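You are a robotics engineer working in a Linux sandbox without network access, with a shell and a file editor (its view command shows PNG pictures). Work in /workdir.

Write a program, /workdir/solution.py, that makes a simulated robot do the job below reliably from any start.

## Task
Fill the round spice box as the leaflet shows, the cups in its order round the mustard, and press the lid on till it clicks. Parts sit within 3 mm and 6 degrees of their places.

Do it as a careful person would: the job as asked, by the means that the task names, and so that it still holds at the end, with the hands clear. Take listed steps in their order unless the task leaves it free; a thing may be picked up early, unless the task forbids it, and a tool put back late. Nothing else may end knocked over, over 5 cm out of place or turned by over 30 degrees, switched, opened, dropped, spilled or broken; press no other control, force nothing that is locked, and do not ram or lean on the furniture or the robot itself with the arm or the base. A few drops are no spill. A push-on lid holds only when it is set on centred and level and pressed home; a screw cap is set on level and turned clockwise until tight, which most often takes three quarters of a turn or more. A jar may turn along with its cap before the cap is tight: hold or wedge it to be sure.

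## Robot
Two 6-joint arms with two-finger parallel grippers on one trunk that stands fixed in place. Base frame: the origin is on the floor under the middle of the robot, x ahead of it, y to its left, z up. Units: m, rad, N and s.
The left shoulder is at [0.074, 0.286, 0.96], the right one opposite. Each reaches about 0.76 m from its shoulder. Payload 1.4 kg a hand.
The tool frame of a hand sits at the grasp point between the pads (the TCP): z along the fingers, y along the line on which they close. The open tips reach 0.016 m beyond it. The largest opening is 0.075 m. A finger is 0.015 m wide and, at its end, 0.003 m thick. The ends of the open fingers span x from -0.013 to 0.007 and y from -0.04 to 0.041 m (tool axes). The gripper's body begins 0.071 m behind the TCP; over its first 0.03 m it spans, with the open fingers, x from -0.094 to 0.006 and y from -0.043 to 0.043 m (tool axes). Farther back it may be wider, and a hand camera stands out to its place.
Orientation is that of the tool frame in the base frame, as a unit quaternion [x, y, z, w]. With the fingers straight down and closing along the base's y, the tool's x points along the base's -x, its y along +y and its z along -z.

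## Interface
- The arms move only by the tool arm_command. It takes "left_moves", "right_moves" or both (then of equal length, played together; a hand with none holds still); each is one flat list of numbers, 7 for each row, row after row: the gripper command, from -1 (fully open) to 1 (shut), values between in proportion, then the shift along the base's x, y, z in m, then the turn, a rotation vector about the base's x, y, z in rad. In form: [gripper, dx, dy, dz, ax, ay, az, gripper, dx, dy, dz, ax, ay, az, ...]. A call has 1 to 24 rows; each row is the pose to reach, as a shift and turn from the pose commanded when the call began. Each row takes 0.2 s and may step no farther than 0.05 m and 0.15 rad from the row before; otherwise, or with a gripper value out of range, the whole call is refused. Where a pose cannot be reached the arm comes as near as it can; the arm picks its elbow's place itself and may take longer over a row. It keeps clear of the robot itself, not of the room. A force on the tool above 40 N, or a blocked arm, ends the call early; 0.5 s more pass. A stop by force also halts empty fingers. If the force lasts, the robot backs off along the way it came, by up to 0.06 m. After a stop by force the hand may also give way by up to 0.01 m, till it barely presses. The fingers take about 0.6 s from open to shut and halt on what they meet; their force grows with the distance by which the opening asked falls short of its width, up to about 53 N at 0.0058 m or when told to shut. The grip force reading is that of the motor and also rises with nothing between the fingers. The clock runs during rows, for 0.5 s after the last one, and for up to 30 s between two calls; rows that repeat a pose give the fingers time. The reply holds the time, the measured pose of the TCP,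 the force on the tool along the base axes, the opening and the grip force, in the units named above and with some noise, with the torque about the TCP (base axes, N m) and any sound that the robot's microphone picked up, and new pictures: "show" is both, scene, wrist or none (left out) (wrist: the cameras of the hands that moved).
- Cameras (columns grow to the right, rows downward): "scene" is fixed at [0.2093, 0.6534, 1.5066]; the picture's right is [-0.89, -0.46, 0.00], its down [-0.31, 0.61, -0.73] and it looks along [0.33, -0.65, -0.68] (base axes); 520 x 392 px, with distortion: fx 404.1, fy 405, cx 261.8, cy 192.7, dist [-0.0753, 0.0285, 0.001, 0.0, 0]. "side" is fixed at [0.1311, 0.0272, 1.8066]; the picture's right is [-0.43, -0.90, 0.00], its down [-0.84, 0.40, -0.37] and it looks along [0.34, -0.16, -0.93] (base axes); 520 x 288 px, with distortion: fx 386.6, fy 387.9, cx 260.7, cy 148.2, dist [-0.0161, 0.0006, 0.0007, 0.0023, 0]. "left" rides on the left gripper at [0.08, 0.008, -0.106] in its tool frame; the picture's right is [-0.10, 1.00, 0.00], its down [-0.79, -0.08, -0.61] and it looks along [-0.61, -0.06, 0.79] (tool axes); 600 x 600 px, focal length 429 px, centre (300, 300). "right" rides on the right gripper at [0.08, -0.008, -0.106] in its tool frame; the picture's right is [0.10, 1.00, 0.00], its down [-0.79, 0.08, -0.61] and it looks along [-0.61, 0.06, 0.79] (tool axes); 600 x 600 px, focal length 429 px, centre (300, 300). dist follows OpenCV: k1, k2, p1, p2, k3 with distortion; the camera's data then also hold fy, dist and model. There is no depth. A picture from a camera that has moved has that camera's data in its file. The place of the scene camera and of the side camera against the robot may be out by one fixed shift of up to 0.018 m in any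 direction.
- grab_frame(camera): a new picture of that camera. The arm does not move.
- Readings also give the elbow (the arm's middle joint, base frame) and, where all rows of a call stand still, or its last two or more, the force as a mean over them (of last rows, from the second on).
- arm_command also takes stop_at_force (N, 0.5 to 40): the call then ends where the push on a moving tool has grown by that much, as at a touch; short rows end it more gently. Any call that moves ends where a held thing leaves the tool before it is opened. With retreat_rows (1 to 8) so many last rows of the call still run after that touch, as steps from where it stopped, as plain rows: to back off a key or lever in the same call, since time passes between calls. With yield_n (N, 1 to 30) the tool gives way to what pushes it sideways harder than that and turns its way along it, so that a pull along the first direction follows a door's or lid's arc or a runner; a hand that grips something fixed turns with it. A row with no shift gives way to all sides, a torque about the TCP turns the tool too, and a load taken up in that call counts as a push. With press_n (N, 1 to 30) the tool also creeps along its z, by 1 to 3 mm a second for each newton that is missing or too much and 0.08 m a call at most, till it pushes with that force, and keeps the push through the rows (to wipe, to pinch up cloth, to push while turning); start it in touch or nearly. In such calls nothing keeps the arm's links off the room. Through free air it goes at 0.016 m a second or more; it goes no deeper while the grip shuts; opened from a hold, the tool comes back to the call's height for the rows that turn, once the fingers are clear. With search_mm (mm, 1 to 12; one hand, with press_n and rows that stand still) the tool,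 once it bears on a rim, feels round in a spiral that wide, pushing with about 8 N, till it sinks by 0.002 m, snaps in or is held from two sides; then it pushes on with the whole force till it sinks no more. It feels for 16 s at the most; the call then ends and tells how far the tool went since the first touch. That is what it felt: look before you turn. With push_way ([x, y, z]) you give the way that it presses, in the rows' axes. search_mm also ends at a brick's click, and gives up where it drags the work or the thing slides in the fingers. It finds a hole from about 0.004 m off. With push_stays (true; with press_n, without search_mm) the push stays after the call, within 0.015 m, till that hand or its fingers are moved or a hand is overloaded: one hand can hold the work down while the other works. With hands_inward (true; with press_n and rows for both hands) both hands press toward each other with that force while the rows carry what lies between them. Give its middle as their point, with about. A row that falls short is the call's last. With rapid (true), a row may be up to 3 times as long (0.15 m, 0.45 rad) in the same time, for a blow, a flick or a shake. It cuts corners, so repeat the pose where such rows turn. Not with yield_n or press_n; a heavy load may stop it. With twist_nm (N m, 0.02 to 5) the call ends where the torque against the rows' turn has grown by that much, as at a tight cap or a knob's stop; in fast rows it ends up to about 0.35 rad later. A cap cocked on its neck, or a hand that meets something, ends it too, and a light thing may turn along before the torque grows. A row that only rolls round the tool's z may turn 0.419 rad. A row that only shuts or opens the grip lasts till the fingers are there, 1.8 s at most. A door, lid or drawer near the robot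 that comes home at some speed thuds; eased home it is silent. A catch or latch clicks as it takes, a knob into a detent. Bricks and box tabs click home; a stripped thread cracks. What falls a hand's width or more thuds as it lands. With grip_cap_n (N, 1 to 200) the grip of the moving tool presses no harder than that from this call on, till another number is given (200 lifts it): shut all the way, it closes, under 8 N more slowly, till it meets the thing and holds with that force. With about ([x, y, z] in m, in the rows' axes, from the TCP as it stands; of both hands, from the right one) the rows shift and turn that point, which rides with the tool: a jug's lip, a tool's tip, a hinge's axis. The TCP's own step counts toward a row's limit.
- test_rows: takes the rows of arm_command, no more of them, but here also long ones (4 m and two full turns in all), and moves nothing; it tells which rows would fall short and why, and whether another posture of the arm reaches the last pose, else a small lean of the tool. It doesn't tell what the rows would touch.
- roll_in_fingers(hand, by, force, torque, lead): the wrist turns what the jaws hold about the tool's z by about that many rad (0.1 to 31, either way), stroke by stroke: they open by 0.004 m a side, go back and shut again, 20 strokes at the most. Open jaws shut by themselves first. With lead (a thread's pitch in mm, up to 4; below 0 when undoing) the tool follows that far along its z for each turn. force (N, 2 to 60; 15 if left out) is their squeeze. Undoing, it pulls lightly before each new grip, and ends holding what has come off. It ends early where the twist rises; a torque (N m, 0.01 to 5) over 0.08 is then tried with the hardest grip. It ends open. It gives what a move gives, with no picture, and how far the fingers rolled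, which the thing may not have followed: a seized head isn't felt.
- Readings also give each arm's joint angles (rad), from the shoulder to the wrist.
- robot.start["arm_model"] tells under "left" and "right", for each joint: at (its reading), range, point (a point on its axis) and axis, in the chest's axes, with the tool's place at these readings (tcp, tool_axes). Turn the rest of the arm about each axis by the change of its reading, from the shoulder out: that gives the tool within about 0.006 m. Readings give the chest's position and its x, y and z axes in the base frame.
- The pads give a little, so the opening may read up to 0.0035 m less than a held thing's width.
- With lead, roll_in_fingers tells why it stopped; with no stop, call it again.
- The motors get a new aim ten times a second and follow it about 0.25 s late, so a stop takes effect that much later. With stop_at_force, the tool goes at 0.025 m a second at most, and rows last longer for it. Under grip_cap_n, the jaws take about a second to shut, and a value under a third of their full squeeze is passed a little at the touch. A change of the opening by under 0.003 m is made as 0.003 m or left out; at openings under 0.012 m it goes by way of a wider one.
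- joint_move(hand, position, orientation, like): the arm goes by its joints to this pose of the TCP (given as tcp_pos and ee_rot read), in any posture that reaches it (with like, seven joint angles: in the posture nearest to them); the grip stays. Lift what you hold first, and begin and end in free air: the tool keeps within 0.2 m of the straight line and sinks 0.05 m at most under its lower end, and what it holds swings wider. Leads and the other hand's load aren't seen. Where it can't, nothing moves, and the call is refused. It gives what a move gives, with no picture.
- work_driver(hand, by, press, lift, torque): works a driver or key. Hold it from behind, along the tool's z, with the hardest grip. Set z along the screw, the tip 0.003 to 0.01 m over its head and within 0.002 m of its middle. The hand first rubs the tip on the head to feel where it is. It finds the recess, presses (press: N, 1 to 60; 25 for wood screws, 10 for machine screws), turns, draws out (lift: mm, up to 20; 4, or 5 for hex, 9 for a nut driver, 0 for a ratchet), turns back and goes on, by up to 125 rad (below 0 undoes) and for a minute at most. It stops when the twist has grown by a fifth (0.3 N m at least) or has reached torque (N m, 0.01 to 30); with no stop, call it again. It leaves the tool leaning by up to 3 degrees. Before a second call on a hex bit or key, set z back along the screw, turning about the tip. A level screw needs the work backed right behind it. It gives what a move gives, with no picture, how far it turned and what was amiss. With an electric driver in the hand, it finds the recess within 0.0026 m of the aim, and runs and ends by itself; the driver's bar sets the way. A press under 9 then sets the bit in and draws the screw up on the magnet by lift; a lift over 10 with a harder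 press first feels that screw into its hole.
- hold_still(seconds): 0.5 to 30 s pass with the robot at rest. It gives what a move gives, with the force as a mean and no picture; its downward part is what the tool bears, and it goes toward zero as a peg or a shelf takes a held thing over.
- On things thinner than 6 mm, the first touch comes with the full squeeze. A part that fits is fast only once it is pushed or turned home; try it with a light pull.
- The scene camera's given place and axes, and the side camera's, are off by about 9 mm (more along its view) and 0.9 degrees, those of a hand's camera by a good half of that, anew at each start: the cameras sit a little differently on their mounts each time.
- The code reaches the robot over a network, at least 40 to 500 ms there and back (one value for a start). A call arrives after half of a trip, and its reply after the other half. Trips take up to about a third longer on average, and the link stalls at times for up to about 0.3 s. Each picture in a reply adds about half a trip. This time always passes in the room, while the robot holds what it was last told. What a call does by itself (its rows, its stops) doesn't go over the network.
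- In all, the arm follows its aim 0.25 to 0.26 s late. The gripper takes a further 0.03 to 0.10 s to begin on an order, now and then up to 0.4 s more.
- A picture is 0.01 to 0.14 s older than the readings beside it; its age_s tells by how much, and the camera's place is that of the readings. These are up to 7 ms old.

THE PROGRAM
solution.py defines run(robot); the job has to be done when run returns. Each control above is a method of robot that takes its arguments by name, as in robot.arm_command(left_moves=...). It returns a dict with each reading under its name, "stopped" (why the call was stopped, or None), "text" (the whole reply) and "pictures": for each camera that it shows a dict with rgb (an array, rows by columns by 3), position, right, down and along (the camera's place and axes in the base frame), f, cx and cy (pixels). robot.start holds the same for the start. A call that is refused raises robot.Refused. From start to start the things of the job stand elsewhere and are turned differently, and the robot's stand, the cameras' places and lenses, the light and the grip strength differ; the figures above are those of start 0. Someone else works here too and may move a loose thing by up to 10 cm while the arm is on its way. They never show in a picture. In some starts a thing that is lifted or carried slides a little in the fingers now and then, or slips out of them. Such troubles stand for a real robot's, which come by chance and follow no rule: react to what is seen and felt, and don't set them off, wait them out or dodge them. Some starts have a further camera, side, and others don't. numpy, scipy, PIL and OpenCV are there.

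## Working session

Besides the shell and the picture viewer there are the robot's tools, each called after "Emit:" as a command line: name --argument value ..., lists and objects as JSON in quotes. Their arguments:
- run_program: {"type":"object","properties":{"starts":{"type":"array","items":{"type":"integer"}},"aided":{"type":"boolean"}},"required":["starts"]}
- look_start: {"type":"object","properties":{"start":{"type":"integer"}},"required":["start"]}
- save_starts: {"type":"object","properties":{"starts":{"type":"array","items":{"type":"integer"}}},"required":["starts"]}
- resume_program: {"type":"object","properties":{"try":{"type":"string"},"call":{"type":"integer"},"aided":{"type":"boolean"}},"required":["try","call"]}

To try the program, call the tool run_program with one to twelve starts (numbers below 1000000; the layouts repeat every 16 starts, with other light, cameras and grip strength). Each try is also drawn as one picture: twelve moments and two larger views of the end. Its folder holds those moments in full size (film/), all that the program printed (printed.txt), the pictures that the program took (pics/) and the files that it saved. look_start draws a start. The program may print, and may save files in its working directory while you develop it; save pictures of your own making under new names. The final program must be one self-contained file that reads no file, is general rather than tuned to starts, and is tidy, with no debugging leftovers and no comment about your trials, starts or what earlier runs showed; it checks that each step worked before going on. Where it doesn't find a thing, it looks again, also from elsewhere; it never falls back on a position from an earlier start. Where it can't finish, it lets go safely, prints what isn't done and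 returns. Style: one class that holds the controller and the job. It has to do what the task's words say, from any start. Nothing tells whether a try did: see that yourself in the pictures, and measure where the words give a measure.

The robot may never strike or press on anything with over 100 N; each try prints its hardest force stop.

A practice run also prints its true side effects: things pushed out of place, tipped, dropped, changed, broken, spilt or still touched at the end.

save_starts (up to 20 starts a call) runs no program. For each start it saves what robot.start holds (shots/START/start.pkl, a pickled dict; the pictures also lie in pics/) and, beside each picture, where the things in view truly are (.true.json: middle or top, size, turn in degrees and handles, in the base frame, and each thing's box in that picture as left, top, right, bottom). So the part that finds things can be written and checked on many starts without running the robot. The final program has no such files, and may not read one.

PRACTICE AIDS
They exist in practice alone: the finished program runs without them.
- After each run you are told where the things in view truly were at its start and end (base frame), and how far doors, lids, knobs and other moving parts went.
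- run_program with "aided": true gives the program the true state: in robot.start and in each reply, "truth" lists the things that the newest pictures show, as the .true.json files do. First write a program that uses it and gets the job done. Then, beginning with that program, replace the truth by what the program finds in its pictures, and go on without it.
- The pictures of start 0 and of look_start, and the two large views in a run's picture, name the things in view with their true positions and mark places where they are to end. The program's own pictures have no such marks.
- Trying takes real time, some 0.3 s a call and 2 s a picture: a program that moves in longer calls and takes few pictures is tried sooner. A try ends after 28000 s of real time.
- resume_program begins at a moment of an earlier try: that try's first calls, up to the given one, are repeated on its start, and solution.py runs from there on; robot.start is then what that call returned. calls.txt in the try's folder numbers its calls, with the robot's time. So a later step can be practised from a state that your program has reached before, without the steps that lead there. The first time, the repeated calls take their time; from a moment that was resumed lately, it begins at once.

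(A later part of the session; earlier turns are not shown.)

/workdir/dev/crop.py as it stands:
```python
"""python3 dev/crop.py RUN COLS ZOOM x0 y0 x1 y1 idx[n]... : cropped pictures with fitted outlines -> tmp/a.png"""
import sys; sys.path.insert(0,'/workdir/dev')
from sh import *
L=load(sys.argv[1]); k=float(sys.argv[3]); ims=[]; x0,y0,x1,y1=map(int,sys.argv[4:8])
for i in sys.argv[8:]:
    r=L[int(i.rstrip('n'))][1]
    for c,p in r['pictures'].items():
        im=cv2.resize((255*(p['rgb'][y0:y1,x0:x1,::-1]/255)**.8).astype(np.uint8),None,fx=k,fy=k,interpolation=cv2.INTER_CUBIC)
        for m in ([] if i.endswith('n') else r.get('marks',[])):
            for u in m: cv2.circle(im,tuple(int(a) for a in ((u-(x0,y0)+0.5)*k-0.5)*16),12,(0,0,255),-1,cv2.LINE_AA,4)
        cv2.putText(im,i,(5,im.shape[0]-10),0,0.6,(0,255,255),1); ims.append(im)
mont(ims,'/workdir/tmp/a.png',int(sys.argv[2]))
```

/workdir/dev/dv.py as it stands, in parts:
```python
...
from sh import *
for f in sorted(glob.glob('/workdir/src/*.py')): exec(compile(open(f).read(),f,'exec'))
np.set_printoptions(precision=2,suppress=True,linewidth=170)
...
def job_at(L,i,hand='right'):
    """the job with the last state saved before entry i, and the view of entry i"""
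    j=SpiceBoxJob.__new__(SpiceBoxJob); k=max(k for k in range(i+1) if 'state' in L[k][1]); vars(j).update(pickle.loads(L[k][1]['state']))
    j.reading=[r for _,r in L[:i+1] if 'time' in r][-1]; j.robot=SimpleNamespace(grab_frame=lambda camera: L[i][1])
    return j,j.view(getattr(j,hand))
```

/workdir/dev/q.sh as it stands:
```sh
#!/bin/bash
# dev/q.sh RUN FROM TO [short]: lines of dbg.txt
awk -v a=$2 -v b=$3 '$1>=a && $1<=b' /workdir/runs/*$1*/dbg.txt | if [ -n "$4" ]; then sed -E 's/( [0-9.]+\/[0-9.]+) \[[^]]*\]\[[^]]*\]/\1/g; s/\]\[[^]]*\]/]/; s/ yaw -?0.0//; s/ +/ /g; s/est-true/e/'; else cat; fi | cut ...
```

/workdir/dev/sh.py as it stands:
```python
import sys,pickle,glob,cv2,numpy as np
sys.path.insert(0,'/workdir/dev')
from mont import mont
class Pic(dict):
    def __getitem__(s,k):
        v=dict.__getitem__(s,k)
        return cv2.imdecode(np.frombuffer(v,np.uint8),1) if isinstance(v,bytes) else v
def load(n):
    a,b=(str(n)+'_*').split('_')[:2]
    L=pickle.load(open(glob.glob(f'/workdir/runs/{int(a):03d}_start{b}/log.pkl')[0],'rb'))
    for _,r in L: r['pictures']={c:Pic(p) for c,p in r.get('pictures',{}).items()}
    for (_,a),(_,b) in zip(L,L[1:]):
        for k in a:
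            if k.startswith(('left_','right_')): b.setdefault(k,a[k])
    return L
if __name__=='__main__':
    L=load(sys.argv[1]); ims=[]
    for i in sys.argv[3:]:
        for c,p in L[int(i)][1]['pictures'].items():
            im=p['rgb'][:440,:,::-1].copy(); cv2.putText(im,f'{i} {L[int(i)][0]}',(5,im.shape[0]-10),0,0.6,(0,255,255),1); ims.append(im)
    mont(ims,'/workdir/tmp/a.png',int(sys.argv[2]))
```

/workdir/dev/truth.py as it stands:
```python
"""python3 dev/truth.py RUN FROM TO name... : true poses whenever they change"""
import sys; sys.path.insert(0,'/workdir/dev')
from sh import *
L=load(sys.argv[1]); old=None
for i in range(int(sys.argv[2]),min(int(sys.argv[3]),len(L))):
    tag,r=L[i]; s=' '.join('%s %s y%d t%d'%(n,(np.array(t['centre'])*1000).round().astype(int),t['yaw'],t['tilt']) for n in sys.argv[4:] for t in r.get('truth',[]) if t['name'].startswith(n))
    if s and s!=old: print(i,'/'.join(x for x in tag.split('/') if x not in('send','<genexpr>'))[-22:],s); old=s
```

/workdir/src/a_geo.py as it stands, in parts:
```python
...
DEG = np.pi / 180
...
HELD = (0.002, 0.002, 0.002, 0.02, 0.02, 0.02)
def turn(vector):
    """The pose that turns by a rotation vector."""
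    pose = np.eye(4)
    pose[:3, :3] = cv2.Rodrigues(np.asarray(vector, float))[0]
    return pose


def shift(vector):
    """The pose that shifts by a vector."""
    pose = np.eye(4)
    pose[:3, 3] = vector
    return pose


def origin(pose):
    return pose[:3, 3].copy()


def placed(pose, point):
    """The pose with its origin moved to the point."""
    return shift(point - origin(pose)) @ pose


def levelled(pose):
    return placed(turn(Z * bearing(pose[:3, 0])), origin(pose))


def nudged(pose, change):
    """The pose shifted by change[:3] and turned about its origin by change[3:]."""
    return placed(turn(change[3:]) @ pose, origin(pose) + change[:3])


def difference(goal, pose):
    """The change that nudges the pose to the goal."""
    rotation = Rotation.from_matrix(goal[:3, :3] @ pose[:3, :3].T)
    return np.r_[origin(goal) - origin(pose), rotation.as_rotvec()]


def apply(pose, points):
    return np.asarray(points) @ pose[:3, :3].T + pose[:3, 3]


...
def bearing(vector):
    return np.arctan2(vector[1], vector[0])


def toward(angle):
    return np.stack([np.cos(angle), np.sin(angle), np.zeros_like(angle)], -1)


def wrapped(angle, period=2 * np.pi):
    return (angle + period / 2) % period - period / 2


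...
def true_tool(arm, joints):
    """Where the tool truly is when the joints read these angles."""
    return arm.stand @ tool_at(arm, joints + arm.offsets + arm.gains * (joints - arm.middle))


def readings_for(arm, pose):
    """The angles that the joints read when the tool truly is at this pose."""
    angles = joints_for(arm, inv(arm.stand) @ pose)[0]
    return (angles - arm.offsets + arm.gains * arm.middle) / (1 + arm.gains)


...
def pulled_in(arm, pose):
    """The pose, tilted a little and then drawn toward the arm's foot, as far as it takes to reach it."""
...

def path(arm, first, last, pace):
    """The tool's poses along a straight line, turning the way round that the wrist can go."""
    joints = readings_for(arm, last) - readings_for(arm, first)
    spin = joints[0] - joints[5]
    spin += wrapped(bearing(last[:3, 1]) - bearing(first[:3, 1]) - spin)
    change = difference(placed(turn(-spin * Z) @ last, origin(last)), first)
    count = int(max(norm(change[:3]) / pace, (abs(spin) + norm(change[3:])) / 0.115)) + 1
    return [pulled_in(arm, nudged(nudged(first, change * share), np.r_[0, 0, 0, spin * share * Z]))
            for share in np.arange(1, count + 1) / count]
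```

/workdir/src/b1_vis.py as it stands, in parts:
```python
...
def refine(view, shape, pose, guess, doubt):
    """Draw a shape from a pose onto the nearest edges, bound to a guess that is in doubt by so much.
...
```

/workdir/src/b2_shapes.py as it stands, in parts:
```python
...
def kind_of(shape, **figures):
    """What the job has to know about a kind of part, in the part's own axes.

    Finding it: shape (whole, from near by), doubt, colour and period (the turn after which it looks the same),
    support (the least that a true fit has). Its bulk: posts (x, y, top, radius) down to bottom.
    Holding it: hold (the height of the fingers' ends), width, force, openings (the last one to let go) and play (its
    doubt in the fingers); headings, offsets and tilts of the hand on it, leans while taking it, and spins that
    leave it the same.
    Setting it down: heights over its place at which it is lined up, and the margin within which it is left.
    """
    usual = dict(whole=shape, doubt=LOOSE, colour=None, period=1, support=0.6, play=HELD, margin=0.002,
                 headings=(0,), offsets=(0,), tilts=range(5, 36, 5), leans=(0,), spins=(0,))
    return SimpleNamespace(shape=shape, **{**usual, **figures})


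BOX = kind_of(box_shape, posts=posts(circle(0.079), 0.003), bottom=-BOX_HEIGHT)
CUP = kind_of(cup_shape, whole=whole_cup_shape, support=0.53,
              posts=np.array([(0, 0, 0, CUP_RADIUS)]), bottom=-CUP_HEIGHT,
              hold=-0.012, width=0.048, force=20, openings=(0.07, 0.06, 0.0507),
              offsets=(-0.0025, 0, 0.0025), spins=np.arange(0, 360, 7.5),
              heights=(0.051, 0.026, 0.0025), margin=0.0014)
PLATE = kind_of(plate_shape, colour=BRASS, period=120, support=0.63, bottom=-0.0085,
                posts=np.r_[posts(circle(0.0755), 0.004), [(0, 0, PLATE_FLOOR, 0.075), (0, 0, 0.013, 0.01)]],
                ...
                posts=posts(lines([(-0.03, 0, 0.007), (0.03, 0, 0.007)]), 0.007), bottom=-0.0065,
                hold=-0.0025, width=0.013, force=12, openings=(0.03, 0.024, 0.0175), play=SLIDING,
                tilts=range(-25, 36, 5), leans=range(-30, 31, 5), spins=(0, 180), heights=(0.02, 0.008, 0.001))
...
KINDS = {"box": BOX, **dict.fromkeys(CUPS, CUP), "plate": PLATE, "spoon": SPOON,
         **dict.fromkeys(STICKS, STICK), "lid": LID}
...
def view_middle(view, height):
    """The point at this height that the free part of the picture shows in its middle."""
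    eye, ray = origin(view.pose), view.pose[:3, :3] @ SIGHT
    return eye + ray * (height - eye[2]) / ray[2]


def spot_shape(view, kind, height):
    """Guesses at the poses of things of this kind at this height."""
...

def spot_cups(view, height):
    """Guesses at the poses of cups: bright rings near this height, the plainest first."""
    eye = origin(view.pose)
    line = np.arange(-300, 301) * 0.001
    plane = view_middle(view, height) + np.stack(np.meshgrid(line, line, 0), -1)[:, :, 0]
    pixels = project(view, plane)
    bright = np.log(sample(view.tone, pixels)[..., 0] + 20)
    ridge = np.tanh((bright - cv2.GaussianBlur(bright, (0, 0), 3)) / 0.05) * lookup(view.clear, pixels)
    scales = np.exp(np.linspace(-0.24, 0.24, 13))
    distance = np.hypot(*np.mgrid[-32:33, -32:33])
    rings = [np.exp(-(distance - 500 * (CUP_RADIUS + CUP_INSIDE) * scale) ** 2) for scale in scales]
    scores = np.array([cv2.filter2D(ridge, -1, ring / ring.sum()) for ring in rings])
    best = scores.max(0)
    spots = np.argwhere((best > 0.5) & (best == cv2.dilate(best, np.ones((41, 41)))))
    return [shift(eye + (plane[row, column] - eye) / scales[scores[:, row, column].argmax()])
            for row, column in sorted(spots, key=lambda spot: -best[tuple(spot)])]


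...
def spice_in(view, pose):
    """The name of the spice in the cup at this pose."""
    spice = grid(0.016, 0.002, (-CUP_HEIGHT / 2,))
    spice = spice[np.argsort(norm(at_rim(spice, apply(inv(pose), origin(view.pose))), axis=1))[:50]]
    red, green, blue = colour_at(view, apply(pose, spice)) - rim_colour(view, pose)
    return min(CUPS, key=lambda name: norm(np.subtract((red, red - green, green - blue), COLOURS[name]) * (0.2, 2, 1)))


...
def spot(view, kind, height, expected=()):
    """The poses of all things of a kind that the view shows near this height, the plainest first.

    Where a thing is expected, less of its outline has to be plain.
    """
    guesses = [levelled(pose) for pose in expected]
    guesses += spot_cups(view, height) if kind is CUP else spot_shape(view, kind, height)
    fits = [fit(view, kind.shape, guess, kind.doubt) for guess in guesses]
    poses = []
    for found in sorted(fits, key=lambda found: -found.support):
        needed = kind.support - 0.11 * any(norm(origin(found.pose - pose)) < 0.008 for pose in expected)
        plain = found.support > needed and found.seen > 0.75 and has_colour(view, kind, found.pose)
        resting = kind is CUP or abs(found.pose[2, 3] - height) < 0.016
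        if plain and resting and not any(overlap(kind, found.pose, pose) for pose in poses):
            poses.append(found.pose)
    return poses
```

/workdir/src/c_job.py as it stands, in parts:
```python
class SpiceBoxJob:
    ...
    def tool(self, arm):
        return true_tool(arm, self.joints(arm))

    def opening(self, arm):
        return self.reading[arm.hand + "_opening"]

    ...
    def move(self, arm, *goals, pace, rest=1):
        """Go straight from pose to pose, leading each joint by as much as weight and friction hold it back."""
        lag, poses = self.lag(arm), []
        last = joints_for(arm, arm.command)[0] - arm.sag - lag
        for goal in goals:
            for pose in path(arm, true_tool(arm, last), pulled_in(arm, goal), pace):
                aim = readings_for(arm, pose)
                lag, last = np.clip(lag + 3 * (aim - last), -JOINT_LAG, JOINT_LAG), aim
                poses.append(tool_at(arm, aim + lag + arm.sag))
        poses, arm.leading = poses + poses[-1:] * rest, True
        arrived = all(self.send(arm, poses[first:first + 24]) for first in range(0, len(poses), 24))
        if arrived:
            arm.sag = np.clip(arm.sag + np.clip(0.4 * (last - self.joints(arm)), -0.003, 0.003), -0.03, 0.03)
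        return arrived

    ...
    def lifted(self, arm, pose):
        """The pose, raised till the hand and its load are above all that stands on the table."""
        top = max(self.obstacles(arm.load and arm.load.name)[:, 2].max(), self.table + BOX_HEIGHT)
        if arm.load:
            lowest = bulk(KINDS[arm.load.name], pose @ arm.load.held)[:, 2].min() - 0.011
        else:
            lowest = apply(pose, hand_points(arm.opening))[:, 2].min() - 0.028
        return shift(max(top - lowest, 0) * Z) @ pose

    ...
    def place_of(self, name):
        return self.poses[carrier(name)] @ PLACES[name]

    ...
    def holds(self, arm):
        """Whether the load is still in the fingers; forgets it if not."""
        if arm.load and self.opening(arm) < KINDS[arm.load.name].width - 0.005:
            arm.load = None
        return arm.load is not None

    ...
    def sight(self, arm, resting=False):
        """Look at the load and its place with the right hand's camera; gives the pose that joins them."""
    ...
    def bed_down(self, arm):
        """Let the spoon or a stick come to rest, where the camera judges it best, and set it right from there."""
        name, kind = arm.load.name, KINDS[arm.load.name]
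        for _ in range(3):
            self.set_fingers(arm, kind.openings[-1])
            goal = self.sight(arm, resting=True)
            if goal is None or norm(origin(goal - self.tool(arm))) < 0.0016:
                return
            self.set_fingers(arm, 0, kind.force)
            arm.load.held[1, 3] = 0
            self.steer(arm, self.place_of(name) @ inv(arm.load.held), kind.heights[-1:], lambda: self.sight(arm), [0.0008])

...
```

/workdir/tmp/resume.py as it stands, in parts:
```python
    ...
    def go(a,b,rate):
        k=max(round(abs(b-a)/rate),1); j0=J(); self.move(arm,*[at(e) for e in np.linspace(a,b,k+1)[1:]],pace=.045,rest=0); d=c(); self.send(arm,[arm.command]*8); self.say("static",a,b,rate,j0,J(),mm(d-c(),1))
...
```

```bash
cd /workdir
dev/q.sh 029_start220 478 545 s | cut -c1-150; echo; dev/q.sh 029_start222 525 548 s| cut -c1-150; echo; dev/q.sh 029_start210 462 486 s| cut -c1-150; echo;  dev/q.sh 029_start211 496 521 s| cut -c1-150
```

```text
478 at [-0.3 -0.5 0.3] first 0.91/1.00 Fz 1
480 fingers 0 0.0132 9.0
485 at [0.4 -0.7 15.5] first 0.78/0.60 plate 0.82/0.72 e [1.0 1.2 -2.0] yaw 0.1 tilt 1 Fz -0
487 at [1.5 0.5 10.2] plate 0.81/0.70 e [0.4 1.8 -2.2] yaw 0.3 tilt 1 Fz 0
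489 at [0.1 -0.0 -0.1] plate 0.76/0.66 e [0.9 2.2 -2.5] yaw 0.6 tilt 1 Fz 0
491 fingers 0.0175 0.0172 0.0
492 TOUCH [0.1 -1.6 -0.0] held [0.4 -1.5 1.3][-0.1 0.1 -0.4] plate 0.77/0.64 first 0.66/0.76 e [0.9 0.6 -0.5] yaw 1.1 tilt 0 Fz -0
493 fingers 0 0.0132 14.0
495 at [1.3 1.0 3.5] plate 0.76/0.67 e [0.1 0.2 0.9] yaw 0.5 tilt 1 Fz -1
497 at [0.5 0.6 1.4] plate 0.76/0.66 e [-0.7 -0.2 0.9] yaw 0.5 tilt 1 Fz 2
499 fingers 0.0175 0.0172 0.0
500 TOUCH [2.6 2.0 -0.0] held [0.7 0.3 -3.4][-0.5 0.4 0.9] plate 0.75/0.66 first 0.72/0.79 e [0.3 0.0 -0.6] yaw 0.2 tilt 0 Fz 0
501 fingers 0 0.013 11.7
503 at [-1.7 -1.0 -0.2] plate 0.78/0.66 e [-0.1 -0.0 -0.8] yaw 1.2 tilt 0 Fz 3
505 at [1.4 0.6 3.4] plate 0.77/0.69 e [0.2 0.8 -1.1] yaw 1.3 tilt 1 Fz 0
507 at [0.9 0.1 1.2] plate 0.78/0.68 e [-0.3 0.1 -0.3] yaw 0.6 tilt 1 Fz -1
509 fingers 0.0175 0.0169 0.1
510 TOUCH [2.1 0.5 -0.0] held [-0.4 -0.7 -3.4][-0.2 0.3 0.6] plate 0.79/0.66 first 0.62/1.00 e [0.8 0.6 -0.5] yaw 0.2 tilt 0 Fz 0
511 fingers 0 0.0 23.6
512 STEER FAILED
514 fingers 0.0175 0.0169 0.1
517 notice plate 1 True 0.84 0.84 0.60 0.58 0.57 0.43 0.37
517 notice spoon 1 True 0.91 0.91 0.67 0.65 0.60 0.56 0.53
517 notice second stick 1 False 0.94 0.94 0.94 0.93 0.64 0.56 0.56
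517 packed spoon True [-1.0 -0.5 -0.0] e [0.4 -0.4 -0.2] yaw 0.5 tilt 0
517 packed first stick False [-2.6 1.8 -0.0] e [0.9 0.8 -0.3] yaw 0.7 tilt 0
519 notice first stick 1 True 0.92 0.92 0.92 0.92 0.59 0.58 0.57
519 PICK first stick try 2 [464.8 5.7 794.5] t 1163.8
519 plan op 0.03 tilt 15 lean -0 leeway 29.7
522 at [0.1 -0.8 36.8] first 0.77/1.00 Fz -1
524 at [0.8 -1.1 21.2] first 0.77/1.00 Fz 0
526 at [0.8 -0.4 2.3] first 0.70/1.00 Fz 1
528 at [0.3 0.8 0.2] first 0.67/1.00 Fz 1
530 fingers 0 0.0132 8.2
534 at [0.9 1.0 22.9] first 0.88/0.62 plate 0.82/0.74 e [0.8 0.1 0.5] tilt 3 Fz 1
536 at [-0.8 -0.4 8.2] plate 0.78/0.70 e [1.1 -0.2 -0.2] yaw 0.3 tilt 3 Fz 0
538 at [-0.4 1.2 4.4] plate 0.76/0.69 e [0.5 0.5 -0.1] yaw 0.8 tilt 3 Fz 0
540 at [-0.5 0.9 2.0] plate 0.76/0.68 e [0.3 0.0 0.5] yaw 0.5 tilt 2 Fz 0
542 fingers 0.0175 0.0174 0.1
543 TOUCH [0.6 1.8 -0.0] held [0.5 0.5 -2.1][-0.1 -0.1 -0.1] plate 0.77/0.67 first 0.66/0.77 e [0.4 -0.1 -0.5] yaw 0.6 tilt 0 Fz -0
544 fingers 0 0.013 13.5

525 notice plate 1 True 0.81 0.81 0.58 0.56 0.54 0.38 0.38
525 notice spoon 1 True 0.95 0.95 0.70 0.70 0.67 0.56 0.54
525 notice second stick 1 False 0.87 0.86 0.86 0.85 0.61 0.43 0.28
525 packed spoon True [0.8 -0.7 0.0] e [0.4 0.6 -0.1] yaw 0.2 tilt 0
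525 packed first stick True [-0.4 -0.8 -0.0] e [-0.5 0.1 -0.0] yaw 0.3 tilt 0
527 notice second stick 1 True 0.98 0.98 0.98 0.98 0.98 0.42 0.41
527 PICK second stick try 1 [553.4 -152.0 758.7] t 1242.2
527 plan op 0.03 tilt 25 lean -0 leeway 26.5
530 at [0.4 2.2 42.4] secon 0.91/1.00 Fz 0
532 at [-0.9 2.2 18.3] secon 0.89/1.00 Fz 1
534 at [-0.8 0.0 15.9] secon 0.91/1.00 Fz 1
536 at [2.6 -0.2 4.3] secon 0.90/1.00 Fz 0
538 at [1.1 -0.2 1.8] secon 0.89/1.00 Fz -1
540 fingers 0 0.0003 0.1
541 fingers 0.03 0.0296 0.0
544 notice plate 1 True 0.80 0.80 0.57 0.54 0.49 0.44 0.38
544 notice spoon 1 True 0.97 0.97 0.73 0.69 0.68 0.59 0.58
544 notice second stick 1 False 0.84 0.84 0.84 0.83 0.63 0.60 0.29
544 packed spoon True [0.8 -0.8 0.0] e [0.3 0.7 -0.1] yaw 0.2 tilt 0
544 packed first stick True [-0.2 -0.8 -0.0] e [-0.6 -0.1 -0.1] yaw 0.3 tilt 0
546 notice second stick 1 True 0.64 0.62 0.61 0.61 0.42 0.42 0.41
546 PICK second stick try 2 [561.4 -151.8 757.8] t 1307.3
546 plan op 0.03 tilt 25 lean 0 leeway 17.4

462 at [-1.1 0.8 0.4] plate 0.75/0.64 e [-0.4 -0.2 0.6] yaw -0.7 tilt 0 Fz 0
464 at [-0.6 0.5 0.0] plate 0.77/0.64 e [-0.8 0.5 0.2] yaw -0.6 tilt 0 Fz 0
466 fingers 0.0175 0.0172 0.0
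467 TOUCH [1.2 1.5 0.0] held [0.5 0.2 -1.2][-0.1 0.2 0.5] plate 0.77/0.64 first 0.73/0.87 e [-0.1 0.5 0.2] yaw -0.1 tilt 0 Fz -1
468 fingers 0 0.0133 10.9
470 at [-0.9 0.0 -1.6] plate 0.77/0.63 e [-1.2 -0.1 -1.4] tilt 1 Fz 2
472 at [0.6 -0.3 1.0] plate 0.75/0.65 e [-0.6 -0.3 -1.8] yaw 0.3 tilt 1 Fz -0
474 fingers 0.0175 0.0172 0.0
475 TOUCH [2.9 1.3 0.0] held [1.6 1.3 -1.3][-0.0 0.1 -0.3] plate 0.74/0.64 first 0.73/0.77 e [-0.2 0.3 0.2] tilt 0 Fz -0
476 !! stopped in row 1 (right hand): the held thing left the tool; the commanded pose is now the measured one [] F [-1.5, -0.6, 0.2] op 0.0
476 fingers 0 0.0 0.1
477 STEER FAILED
479 fingers 0.0175 0.0169 0.1
483 notice plate 1 True 0.86 0.86 0.75 0.64 0.47 0.42 0.40
483 notice spoon 1 True 0.98 0.98 0.71 0.70 0.69 0.68 0.67
483 notice second stick 1 False 0.94 0.94 0.94 0.94 0.64 0.59 0.58
483 packed spoon True [0.4 0.2 0.0] e [0.2 -0.1 -0.2] yaw 0.2 tilt 0
483 packed first stick False [-2.1 1.3 -0.0] e [0.3 -0.9 -0.2] yaw 0.4 tilt 0
485 notice first stick 1 True 0.92 0.92 0.92 0.91 0.59 0.54 0.53
485 PICK first stick try 2 [466.7 -5.5 797.6] t 1033.1
485 plan op 0.03 tilt 10 lean 0 leeway 17.8

497 at [-0.4 -0.3 16.9] secon 0.63/0.49 plate 0.73/0.77 e [4.0 2.3 -2.9] yaw 0.2 tilt 1 Fz 0
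499 at [1.5 1.4 12.0] plate 0.73/0.74 e [4.1 2.1 -3.7] yaw 0.1 tilt 1 Fz 0
501 at [0.2 0.2 9.7] plate 0.74/0.74 e [3.6 1.7 -3.1] yaw 0.1 tilt 1 Fz 1
503 at [1.3 -0.0 3.3] plate 0.73/0.70 e [3.8 2.5 -3.5] yaw -0.1 tilt 1 Fz 1
505 at [0.8 -0.8 -0.9] plate 0.75/0.68 e [3.2 1.7 -3.6] yaw 0.4 tilt 1 Fz 1
507 fingers 0.0175 0.0171 0.0
508 TOUCH [-3.0 -2.7 -0.0] held [-3.8 -1.9 0.5][0.1 0.2 0.2] plate 0.77/0.67 secon 0.80/0.90 e [0.3 -0.1 0.3] yaw -0.4 tilt 0 Fz -0
509 fingers 0 0.0132 11.3
511 at [-0.0 -0.1 -0.0] plate 0.74/0.69 e [0.4 -0.5 0.2] yaw 0.3 tilt 0 Fz 0
513 fingers 0.0175 0.0171 0.0
514 TOUCH [0.1 0.6 -0.0] held [-0.1 0.5 -1.1][0.1 0.2 -0.2] plate 0.74/0.67 secon 0.79/0.94 e [0.5 0.2 0.2] yaw 0.1 tilt 0 Fz 1
515 fingers 0.0175 0.0171 0.1
518 notice plate 1 True 0.83 0.83 0.63 0.59 0.53 0.42 0.38
518 notice spoon 1 True 0.97 0.97 0.74 0.70 0.57 0.51 0.49
518 notice second stick 2 True 0.91 0.91 0.91 0.91 0.88 0.88 0.88
518 packed spoon True [1.5 -0.1 0.0] e [-0.1 0.2 -0.2] yaw -0.1 tilt 0
518 packed first stick False [-1.7 -1.2 -0.0] e [1.8 -0.9 -0.3] yaw -0.5 tilt 0
518 packed second stick True [-1.2 -0.2 -0.0] e [1.0 0.6 0.4] yaw 0.3 tilt 0
520 notice first stick 2 True 0.86 0.86 0.85 0.85 0.84 0.84 0.83
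520 PICK first stick try 2 [463.8 56.5 797.6] t 1264.0
520 plan op 0.03 tilt 25 lean -0 leeway 29.9
```

```bash
cd /workdir; python3 dev/truth.py 29_222 526 560 cinn 2>&1 | cut -c1-130; dev/q.sh 029_start222 527 560 | cut -c1-150;  python3 dev/truth.py 29_210 455 480 cinn 2>&1 | cut -c1-130; python3 dev/crop.py 29_210 3 2 150 130 450 380 464 467 470 472 475 2>&1 | cut -c1-200; cp tmp/a.png tmp/b.png; python3 dev/crop.py 29_222 3 2 150 130 450 380 534 536 538 2>&1 | cut -c1-200; python3 -c "
import cv2,numpy as np
cv2.imwrite('tmp/a.png',np.vstack([cv2.imread('tmp/b.png'),cv2.imread('tmp/a.png')]))"
```

```text
526 _at/travel/travel/move cinn [ 565 -155  751] y-90 t0 cinn [471  94 792] y-91 t0
540 et_fingers/set_fingers cinn [ 571 -155  751] y-90 t45 cinn [471  94 792] y-91 t0
557 et_fingers/set_fingers cinn [ 571 -155  751] y-90 t43 cinn [471  94 792] y-91 t0
558 ravel/travel/rise/move cinn [ 569 -155  818] y-90 t44 cinn [471  94 792] y-91 t0
559 ace/travel/travel/move cinn [407 132 819] y-151 t45 cinn [471  94 792] y-91 t0
527 notice second stick 1 True 0.98 0.98 0.98 0.98 0.98 0.42 0.41
527 PICK second stick try 1 [553.4 -152.0 758.7] t 1242.2
527   plan op 0.03 tilt 25 lean -0 leeway 26.5
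530   at [0.4 2.2 42.4][-0.2 -0.0 -0.2]  secon 0.91/1.00 [1.0 -1.5 -0.0][-0.0 0.0 -0.0]  Fz 0
532   at [-0.9 2.2 18.3][0.1 0.2 0.3]  secon 0.89/1.00 [0.5 -0.3 0.1][-0.0 0.0 -0.1]  Fz 1
534   at [-0.8 0.0 15.9][0.2 0.2 -0.1]  secon 0.91/1.00 [-0.3 -0.4 -0.0][-0.0 0.0 -0.0]  Fz 1
536   at [2.6 -0.2 4.3][0.0 -0.2 -0.2]  secon 0.90/1.00 [-0.2 1.5 -0.6][-0.0 0.0 0.2]  Fz 0
538   at [1.1 -0.2 1.8][-0.0 -0.3 0.2]  secon 0.89/1.00 [0.1 0.7 0.3][0.0 -0.0 -0.0]  Fz -1
540 fingers 0 0.0003 0.1
541 fingers 0.03 0.0296 0.0
544 notice plate 1 True 0.80 0.80 0.57 0.54 0.49 0.44 0.38
544 notice spoon 1 True 0.97 0.97 0.73 0.69 0.68 0.59 0.58
544 notice second stick 1 False 0.84 0.84 0.84 0.83 0.63 0.60 0.29
544   packed spoon True [0.8 -0.8 0.0][-0.0 -0.0 -0.8] est-true [0.3 0.7 -0.1] yaw 0.2 tilt 0
544   packed first stick True [-0.2 -0.8 -0.0][-0.0 -0.0 0.3] est-true [-0.6 -0.1 -0.1] yaw 0.3 tilt 0
546 notice second stick 1 True 0.64 0.62 0.61 0.61 0.42 0.42 0.41
546 PICK second stick try 2 [561.4 -151.8 757.8] t 1307.3
546   plan op 0.03 tilt 25 lean 0 leeway 17.4
549   at [1.0 2.1 41.2][-0.0 0.0 0.7]  secon 0.90/1.00 [-0.7 -1.9 0.8][0.0 -0.0 -0.5]  Fz 1
551   at [0.4 0.7 19.3][0.1 -0.1 0.4]  secon 0.89/1.00 [0.2 -0.8 0.4][-0.0 0.0 -0.1]  Fz 0
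553   at [0.8 1.3 0.8][0.2 0.1 0.1]  secon 0.87/1.00 [-0.0 0.3 -0.2][-0.1 -0.0 0.0]  Fz 0
555   at [0.7 -0.6 0.6][-0.0 -0.1 -0.3]  secon 0.88/1.00 [0.3 -0.1 0.0][-0.0 0.0 -0.1]  Fz 1
557 fingers 0 0.0133 7.3
455 place/steer/steer/move cinn [ 565 -255  751] y-90 t0 cinn [457  -1 792] y77 t4
457 et_fingers/set_fingers cinn [ 565 -255  751] y-90 t0 cinn [458   0 793] y77 t5
458 et_fingers/set_fingers cinn [ 565 -255  751] y-90 t0 cinn [459   0 792] y77 t0
460 et_fingers/set_fingers cinn [ 565 -255  751] y-90 t0 cinn [458   0 792] y77 t0
461 _down/steer/steer/move cinn [ 565 -255  751] y-90 t0 cinn [457  -1 792] y77 t0
463 _down/steer/steer/move cinn [ 565 -255  751] y-90 t0 cinn [458  -2 792] y77 t0
465 et_fingers/set_fingers cinn [ 565 -255  751] y-90 t0 cinn [459  -1 793] y77 t0
466 et_fingers/set_fingers cinn [ 565 -255  751] y-90 t0 cinn [459  -1 792] y77 t0
468 et_fingers/set_fingers cinn [ 565 -255  751] y-90 t0 cinn [458  -1 792] y77 t1
469 _down/steer/steer/move cinn [ 565 -255  751] y-90 t0 cinn [458  -2 792] y76 t1
471 _down/steer/steer/move cinn [ 565 -255  751] y-90 t0 cinn [459  -2 795] y76 t1
473 et_fingers/set_fingers cinn [ 565 -255  751] y-90 t0 cinn [460  -1 796] y76 t1
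474 et_fingers/set_fingers cinn [ 565 -255  751] y-90 t0 cinn [461  -1 792] y76 t0
```

View /workdir/tmp/a.png

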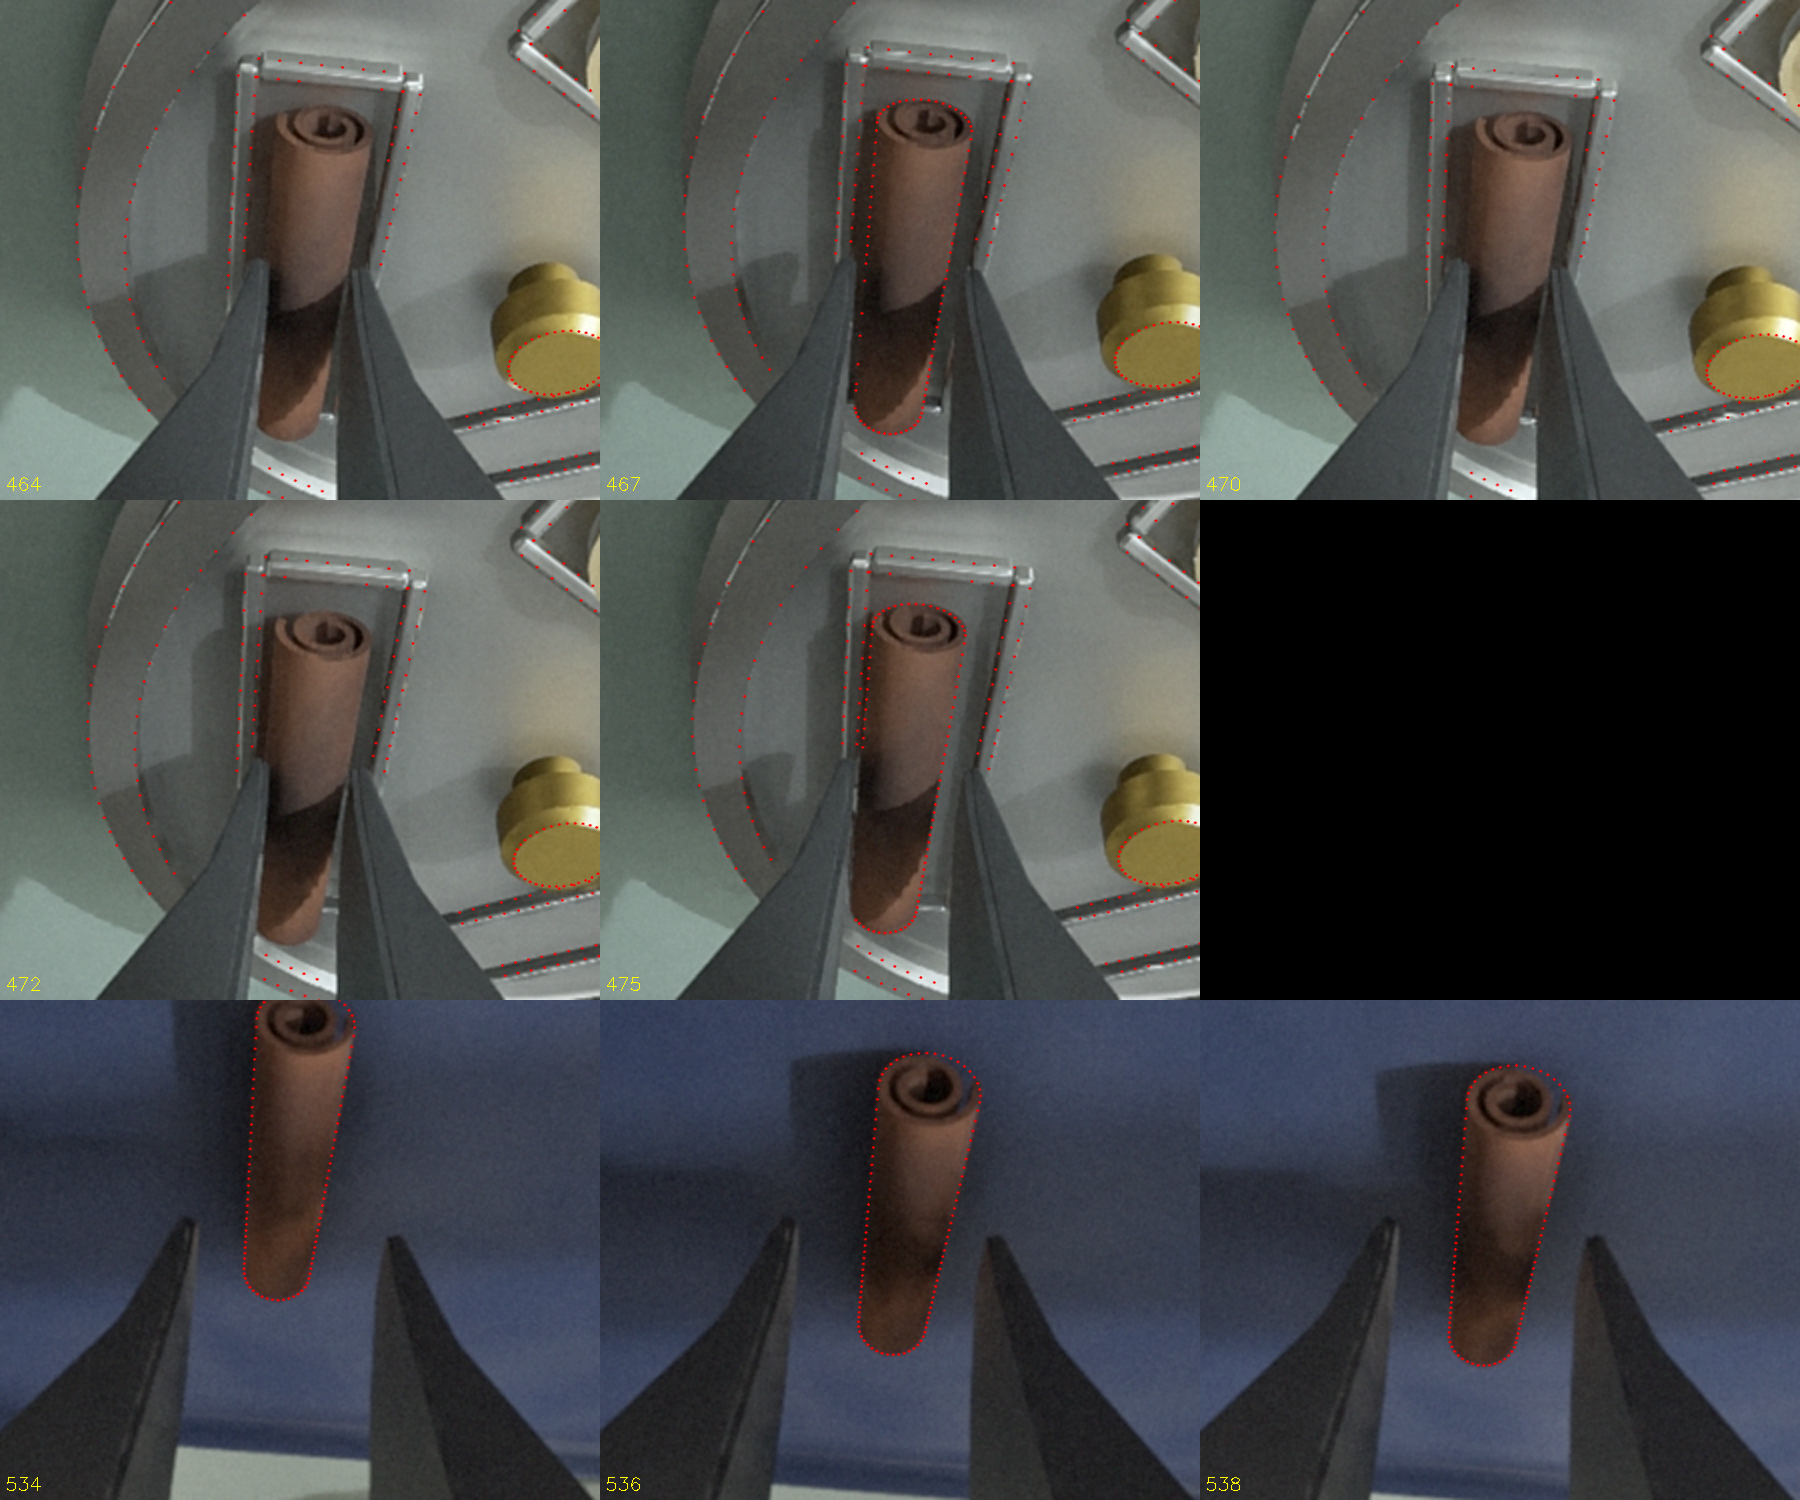

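```bash
cd /workdir; cat > tmp/t.py <<'E'
exec(open('/workdir/dev/dv.py').read())
for s in (208,209,210,211,218,220,221,222,223):
    L=pickle.load(open('runs/029_start%d/log.pkl'%s,'rb')); D=[];T=[];G=[]
    M=[(t,r) for t,r in L if 'time' in r]
    for (t0,a),(t1,b),(t2,c) in zip(M,M[1:],M[2:]):
        m=b['call'][1].get('right_moves')
        if m and len(m)==7 and 'set_fingers' in t1 and 'steer' in t0:
            p=np.array(a['right_tcp_pos']); R=turn(Z*bearing(p-(.06,-.3,0)))[:3,:3]
            D.append((np.array(b['right_tcp_pos'])-p)@R); G.append((np.array(c['right_tcp_pos'])-b['right_tcp_pos'])@R)
            if 'pick' not in t0 and 'nudge' not in t0:
                f=lambda r: min((np.array(t['centre']) for t in r['truth'] if t['name'].endswith(('cup','stick','spoon'))),key=lambda q:norm((q-p+.015*Z)))
                T.append((f(b)-f(a))@R)
    T=[t for t in T if norm(t)<.005]
    print(s,len(D),'read',np.mean(D,0)*1e3,np.std(D,0)*1e3,'true',np.mean(T,0)*1e3,'grip',np.mean(G,0)*1e3,np.std(G,0)*1e3)
E
python3 tmp/t.py 2>&1 | cut -c1-220; grep -h TOUCH runs/029*/dbg.txt | sed -E 's/.*TOUCH (\[[^]]*\]).* held (\[[^]]*\]).*\] (spoon|first|secon) .*/\1 \2 \3/' | tr '\n' ';' | cut -c1-2500
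```

```text
208 23 read [ 0.14 -0.14 -0.05] [0.56 0.62 0.97] true [-0.14 -0.17 -0.33] grip [-0.28  0.12 -0.59] [0.63 0.74 1.1 ]
209 25 read [ 0.03 -0.12  0.3 ] [0.56 0.7  0.77] true [ 0.14 -0.14  0.3 ] grip [ 0.25  0.09 -0.1 ] [0.59 0.58 0.79]
210 27 read [0.36 0.14 0.42] [0.71 0.61 0.93] true [0.52 0.18 0.38] grip [-0.01 -0.18 -0.27] [0.57 0.71 0.84]
211 25 read [0.1  0.16 0.22] [0.55 0.63 0.65] true [ 0.13 -0.01  0.18] grip [-0.1  -0.21 -0.73] [0.8  0.55 1.29]
218 20 read [-0.07 -0.08 -0.39] [0.61 0.71 1.  ] true [-0.42  0.06 -0.6 ] grip [ 0.26  0.13 -0.02] [0.72 0.79 0.71]
220 31 read [0.46 0.06 0.48] [0.76 0.73 1.  ] true [ 0.55 -0.01  0.47] grip [ 0.17 -0.12 -0.26] [0.75 0.67 1.2 ]
221 20 read [ 0.3  -0.04  0.4 ] [0.67 0.41 1.07] true [-0.07 -0.07 -0.5 ] grip [-0.    0.03 -0.27] [0.57 0.45 1.07]
222 26 read [ 0.2  -0.06  0.35] [0.68 0.79 1.19] true [-0.11  0.27 -0.18] grip [ 0.17 -0.01 -0.27] [1.17 0.85 1.84]
223 22 read [0.24 0.26 0.22] [0.44 0.64 0.65] true [0.19 0.22 0.27] grip [-0.06 -0.22 -0.37] [0.68 0.38 0.92]
[-1.4 1.2 0.0] [-0.6 0.7 -2.0] spoon;[0.0 -0.9 -0.0] [0.6 -0.8 -1.5] spoon;[0.2 -1.2 -0.0] [0.1 -0.9 0.6] first;[-2.7 -1.5 -0.0] [-2.5 -0.7 -0.4] secon;[-0.5 0.9 -0.0] [-0.1 0.6 -0.7] secon;[0.6 0.7 0.0] [-0.3 -0.1 -1.1] spoon;[0.4 1.1 -0.0] [0.1 1.2 -1.2] first;[0.5 0.3 -0.0] [0.1 0.1 -1.6] secon;[-0.3 -0.5 -0.0] [-0.2 -0.1 -0.1] spoon;[1.0 2.1 0.0] [0.3 0.5 -1.9] first;[1.2 1.5 0.0] [0.5 0.2 -1.2] first;[2.9 1.3 0.0] [1.6 1.3 -1.3] first;[0.5 -0.8 -0.0] [-0.1 -1.2 0.9] first;[0.4 0.3 -0.0] [0.2 0.6 -1.5] secon;[-0.4 -1.1 0.0] [-0.4 -1.2 -1.8] spoon;[-0.2 0.7 -0.0] [-0.3 0.2 -1.0] first;[-3.0 -2.7 -0.0] [-3.8 -1.9 0.5] secon;[0.1 0.6 -0.0] [-0.1 0.5 -1.1] secon;[0.3 0.2 0.0] [-0.1 0.4 -0.9] spoon;402   TOUCH [-0.2 -0.7 -0.0][0.0 -0.0 0.2] held [-0.0 -0.2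 0.3][0.2 -0.1 -0.0]  est-true [0.5 1.0 -0.3] yaw -1.0 tilt 0 Fz -0;[-1.4 -0.8 -0.0] [-1.3 -1.4 -0.9] secon;[0.0 1.0 -0.0] [0.4 0.6 -1.4] spoon;[0.1 -1.6 -0.0] [0.4 -1.5 1.3] first;[2.6 2.0 -0.0] [0.7 0.3 -3.4] first;[2.1 0.5 -0.0] [-0.4 -0.7 -3.4] first;[0.6 1.8 -0.0] [0.5 0.5 -2.1] first;[0.1 -0.4 -0.0] [0.6 -0.4 0.1] first;[0.4 2.7 0.0] [0.6 1.7 -1.3] secon;[0.2 1.7 -0.0] [1.1 1.8 1.7] secon;[0.6 1.1 -0.0] [1.3 2.2 1.2] secon;[-0.3 -0.1 0.0] [-0.2 0.2 -0.3] spoon;[-0.7 0.9 -0.0] [-0.2 1.3 -2.1] first;[-0.4 0.1 -0.0] [-0.7 -0.3 -1.7] secon;[-1.2 -0.1 -0.0] [-0.4 -0.6 -0.8] spoon;[-0.4 -0.8 -0.0] [-0.2 0.8 -0.6] first;[2.1 1.8 -0.0] [0.9 0.3 0.7] secon;[-1.1 -0.8 -0.0] [-0.2 0.4 0.5] secon;[-1.3 0.3 -0.0] [-0.5 -0.1 -2.5] spoon;[-0.4 0.8 -0.0] [-0.1 -0.1 -0.5] first;[-1.3 -1.3 -0.0] [-1.2 -0.3 -0.0] secon;[0.4 1.2 -0.0] [-0.2 0.6 -1.7] secon;
```

```bash
cd /workdir; cat dev/ed.py; cat > tmp/e.py <<'E'
import sys; sys.path.insert(0,'/workdir/dev')
def sub(f,a,b):
    p='/workdir/src/'+f; s=open(p).read(); assert s.count(a)==1,(f,a,s.count(a)); open(p,'w').write(s.replace(a,b))
s=open('/workdir/src/a_geo.py').read(); i=s.index('def path(')
open('/workdir/src/a_geo.py','w').write(s[:i]+'''def path(arm, start, goal, pace):
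    """The joint angles that lead straight from these to a pose, turning the way round that the wrist can go.

    Near its full stretch the arm keeps to the line only if the elbow goes slowly.
    """
    first, turns = true_tool(arm, start), readings_for(arm, goal) - start
    spin = turns[0] - turns[5]
    spin += wrapped(bearing(goal[:3, 1]) - bearing(first[:3, 1]) - spin)
    change = difference(placed(turn(-spin * Z) @ goal, origin(goal)), first)
    count = int(max(norm(change[:3]) / pace, (abs(spin) + norm(change[3:])) / 0.115)) + 1
    steps = [start]
    for share in np.arange(1, count + 1) / count:
        pose = nudged(nudged(first, change * share), np.r_[0, 0, 0, spin * share * Z])
        ends = np.array([steps.pop(), readings_for(arm, pulled_in(arm, pose))])
        stretch = 1 / np.maximum(abs(ends - arm.zero)[:, 2], 0.25)
        steps.extend(np.linspace(*ends, int(np.ptp(stretch) / 0.09) + 2))
    return steps[1:]
''')
sub('c_job.py','''            for pose in path(arm, true_tool(arm, last), pulled_in(arm, goal), pace):
                aim = readings_for(arm, pose)
''','''            for aim in path(arm, last, pulled_in(arm, goal), pace):
''')
sub('c_job.py','rest=7','rest=4')
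sub('c_job.py','.min() - 0.011','.min() - 0.015')
sub('c_job.py','''        """Whether the load is still in the fingers; forgets it if not."""
        if arm.load and self.opening(arm) < KINDS[arm.load.name].width - 0.005:
            arm.load = None
''','''        """Whether the load is still in the fingers; if not, it is taken to lie under the hand."""
        if arm.load and self.opening(arm) < KINDS[arm.load.name].width - 0.005:
            source = arm.load.source
            self.poses[arm.load.name] = shift(origin(self.tool(arm) @ arm.load.held - source) * (1, 1, 0)) @ source
            arm.load = None
''')
sub('c_job.py','''self.place_of(name) @ inv(arm.load.held), kind.heights[-1:], lambda: self.sight(arm), [0.0008])''',
 '''self.place_of(name) @ inv(arm.load.held), (0,), lambda: self.sight(arm), (0.0009,))''')
sub('b2_shapes.py','hold=-0.0025, width=0.013','hold=-0.003, width=0.013')
sub('a_geo.py','LYING = ','LEANING = (0.004, 0.004, 0.004, 0.2, 0.2, 0.1)\nLYING = ')
sub('b2_shapes.py','''def spot_cups(view, height):
    """Guesses at the poses of cups: bright rings near this height, the plainest first."""''','''def spot_cups(view, height, slant):
    """Guesses at the poses of cups: bright rings at this slant and near this height, the plainest first."""''')
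sub('b2_shapes.py','''    plane = view_middle(view, height) + np.stack(np.meshgrid(line, line, 0), -1)[:, :, 0]''',
'''    plane = view_middle(view, height) + apply(turn(slant), np.stack(np.meshgrid(line, line, 0), -1)[:, :, 0])''')
sub('b2_shapes.py','''scales[scores[:, row, column].argmax()])
''','''scales[scores[:, row, column].argmax()]) @ turn(slant)
''')
sub('b2_shapes.py','''    guesses = [levelled(pose) for pose in expected]
    guesses += spot_cups(view, height) if kind is CUP else spot_shape(view, kind, height)
''','''    guesses = [levelled(pose) for pose in expected] + ([] if kind.slants else spot_shape(view, kind, height))
    guesses += [pose for slant in kind.slants for pose in spot_cups(view, height, slant)]
''')
sub('b2_shapes.py','resting = kind is CUP or','resting = kind.slants or')
sub('b2_shapes.py','''support=0.6, play=HELD, margin=0.002,
                 headings''','''support=0.6, slants=(), play=HELD, margin=0.002,
                 headings''')
sub('b2_shapes.py','''support=0.53,
''','''support=0.53, slants=[np.zeros(3)],
''')
sub('b2_shapes.py','''PLATE = kind_of(''','''FALLEN_CUP = kind_of(whole_cup_shape, doubt=LEANING, support=0.75, posts=CUP.posts,
                     slants=[np.zeros(3), *(25 * DEG * toward(np.arange(0, 360, 45) * DEG))])
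PLATE = kind_of(''')
E
python3 tmp/e.py; cat > tmp/t.py <<'E'
exec(open('/workdir/dev/dv.py').read())
import time
FALLEN_CUP.support=.55
L=load('29_216')
for i in (162,164,166,168,170,172,174,176,178,184,191,197):
    j,v=job_at(L,i); t=time.time(); P_=spot(v,FALLEN_CUP,j.table+.04)
    print(i,'%.1fs'%(time.time()-t),' '.join('%s %.2f t%.0f z%.0f;'%(spice_in(v,p)[:4],refine(v,whole_cup_shape,p,p,LEANING).support,np.arccos(p[2,2])/DEG,p[2,3]*1e3) for p in P_))
E
python3 tmp/t.py 2>&1 | cut -c1-220
```

```text
import glob
def sub(a,b,n=1):
    hits=[f for f in glob.glob('/workdir/src/*.py')+['/workdir/dev/dbg.py'] if a in open(f).read()]
    assert len(hits)==1 or (hits and n==0),(a,hits)
    for f in hits:
        s=open(f).read(); assert n==0 or s.count(a)==n,(a,s.count(a)); open(f,'w').write(s.replace(a,b))
def between(a,b,new):
    hits=[f for f in glob.glob('/workdir/src/*.py') if a in open(f).read()]
    assert len(hits)==1,(a,hits)
    s=open(hits[0]).read(); i=s.index(a); j=s.index(b,i+1) if b else len(s); open(hits[0],'w').write(s[:i]+new+s[j:])
162 4.2s must 0.83 t19 z781; urad 0.54 t27 z563;
164 5.1s urad 0.78 t26 z790;
166 5.4s chil 0.85 t1 z789; urad 0.67 t25 z848;
168 4.7s chil 0.92 t1 z787; fenn 0.58 t20 z694;
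170 7.3s chil 0.96 t1 z787; fenn 0.93 t1 z786; urad 0.83 t25 z788; turm 0.85 t23 z787; fenn 0.63 t17 z752; cumi 0.57 t30 z724;
172 6.9s chil 0.96 t1 z786; urad 0.85 t26 z791; must 0.76 t1 z788; urad 0.61 t25 z754; chil 0.61 t19 z747; urad 0.56 t18 z681; urad 0.58 t26 z838;
174 4.6s chil 0.93 t1 z787; urad 0.83 t26 z790;
176 3.3s must 0.76 t2 z785;
178 5.9s fenn 0.95 t1 z786; cumi 0.89 t1 z785; chan 0.80 t26 z764; urad 0.67 t24 z713;
184 4.2s 
191 7.2s chil 0.97 t1 z786; cumi 0.96 t1 z785; turm 0.95 t1 z786; chan 0.94 t1 z786; chil 0.70 t19 z752; urad 0.65 t19 z698; cumi 0.61 t31 z731;
197 6.6s fenn 0.97 t1 z786; chan 0.96 t1 z786; cumi 0.95 t1 z785; fenn 0.65 t19 z741; turm 0.63 t21 z735; urad 0.61 t22 z662; urad 0.59 t25 z608; urad 0.61 t27 z708; must 0.61 t24 z664; chil 0.58 t20 z734; fenn 0.55 t25 
```

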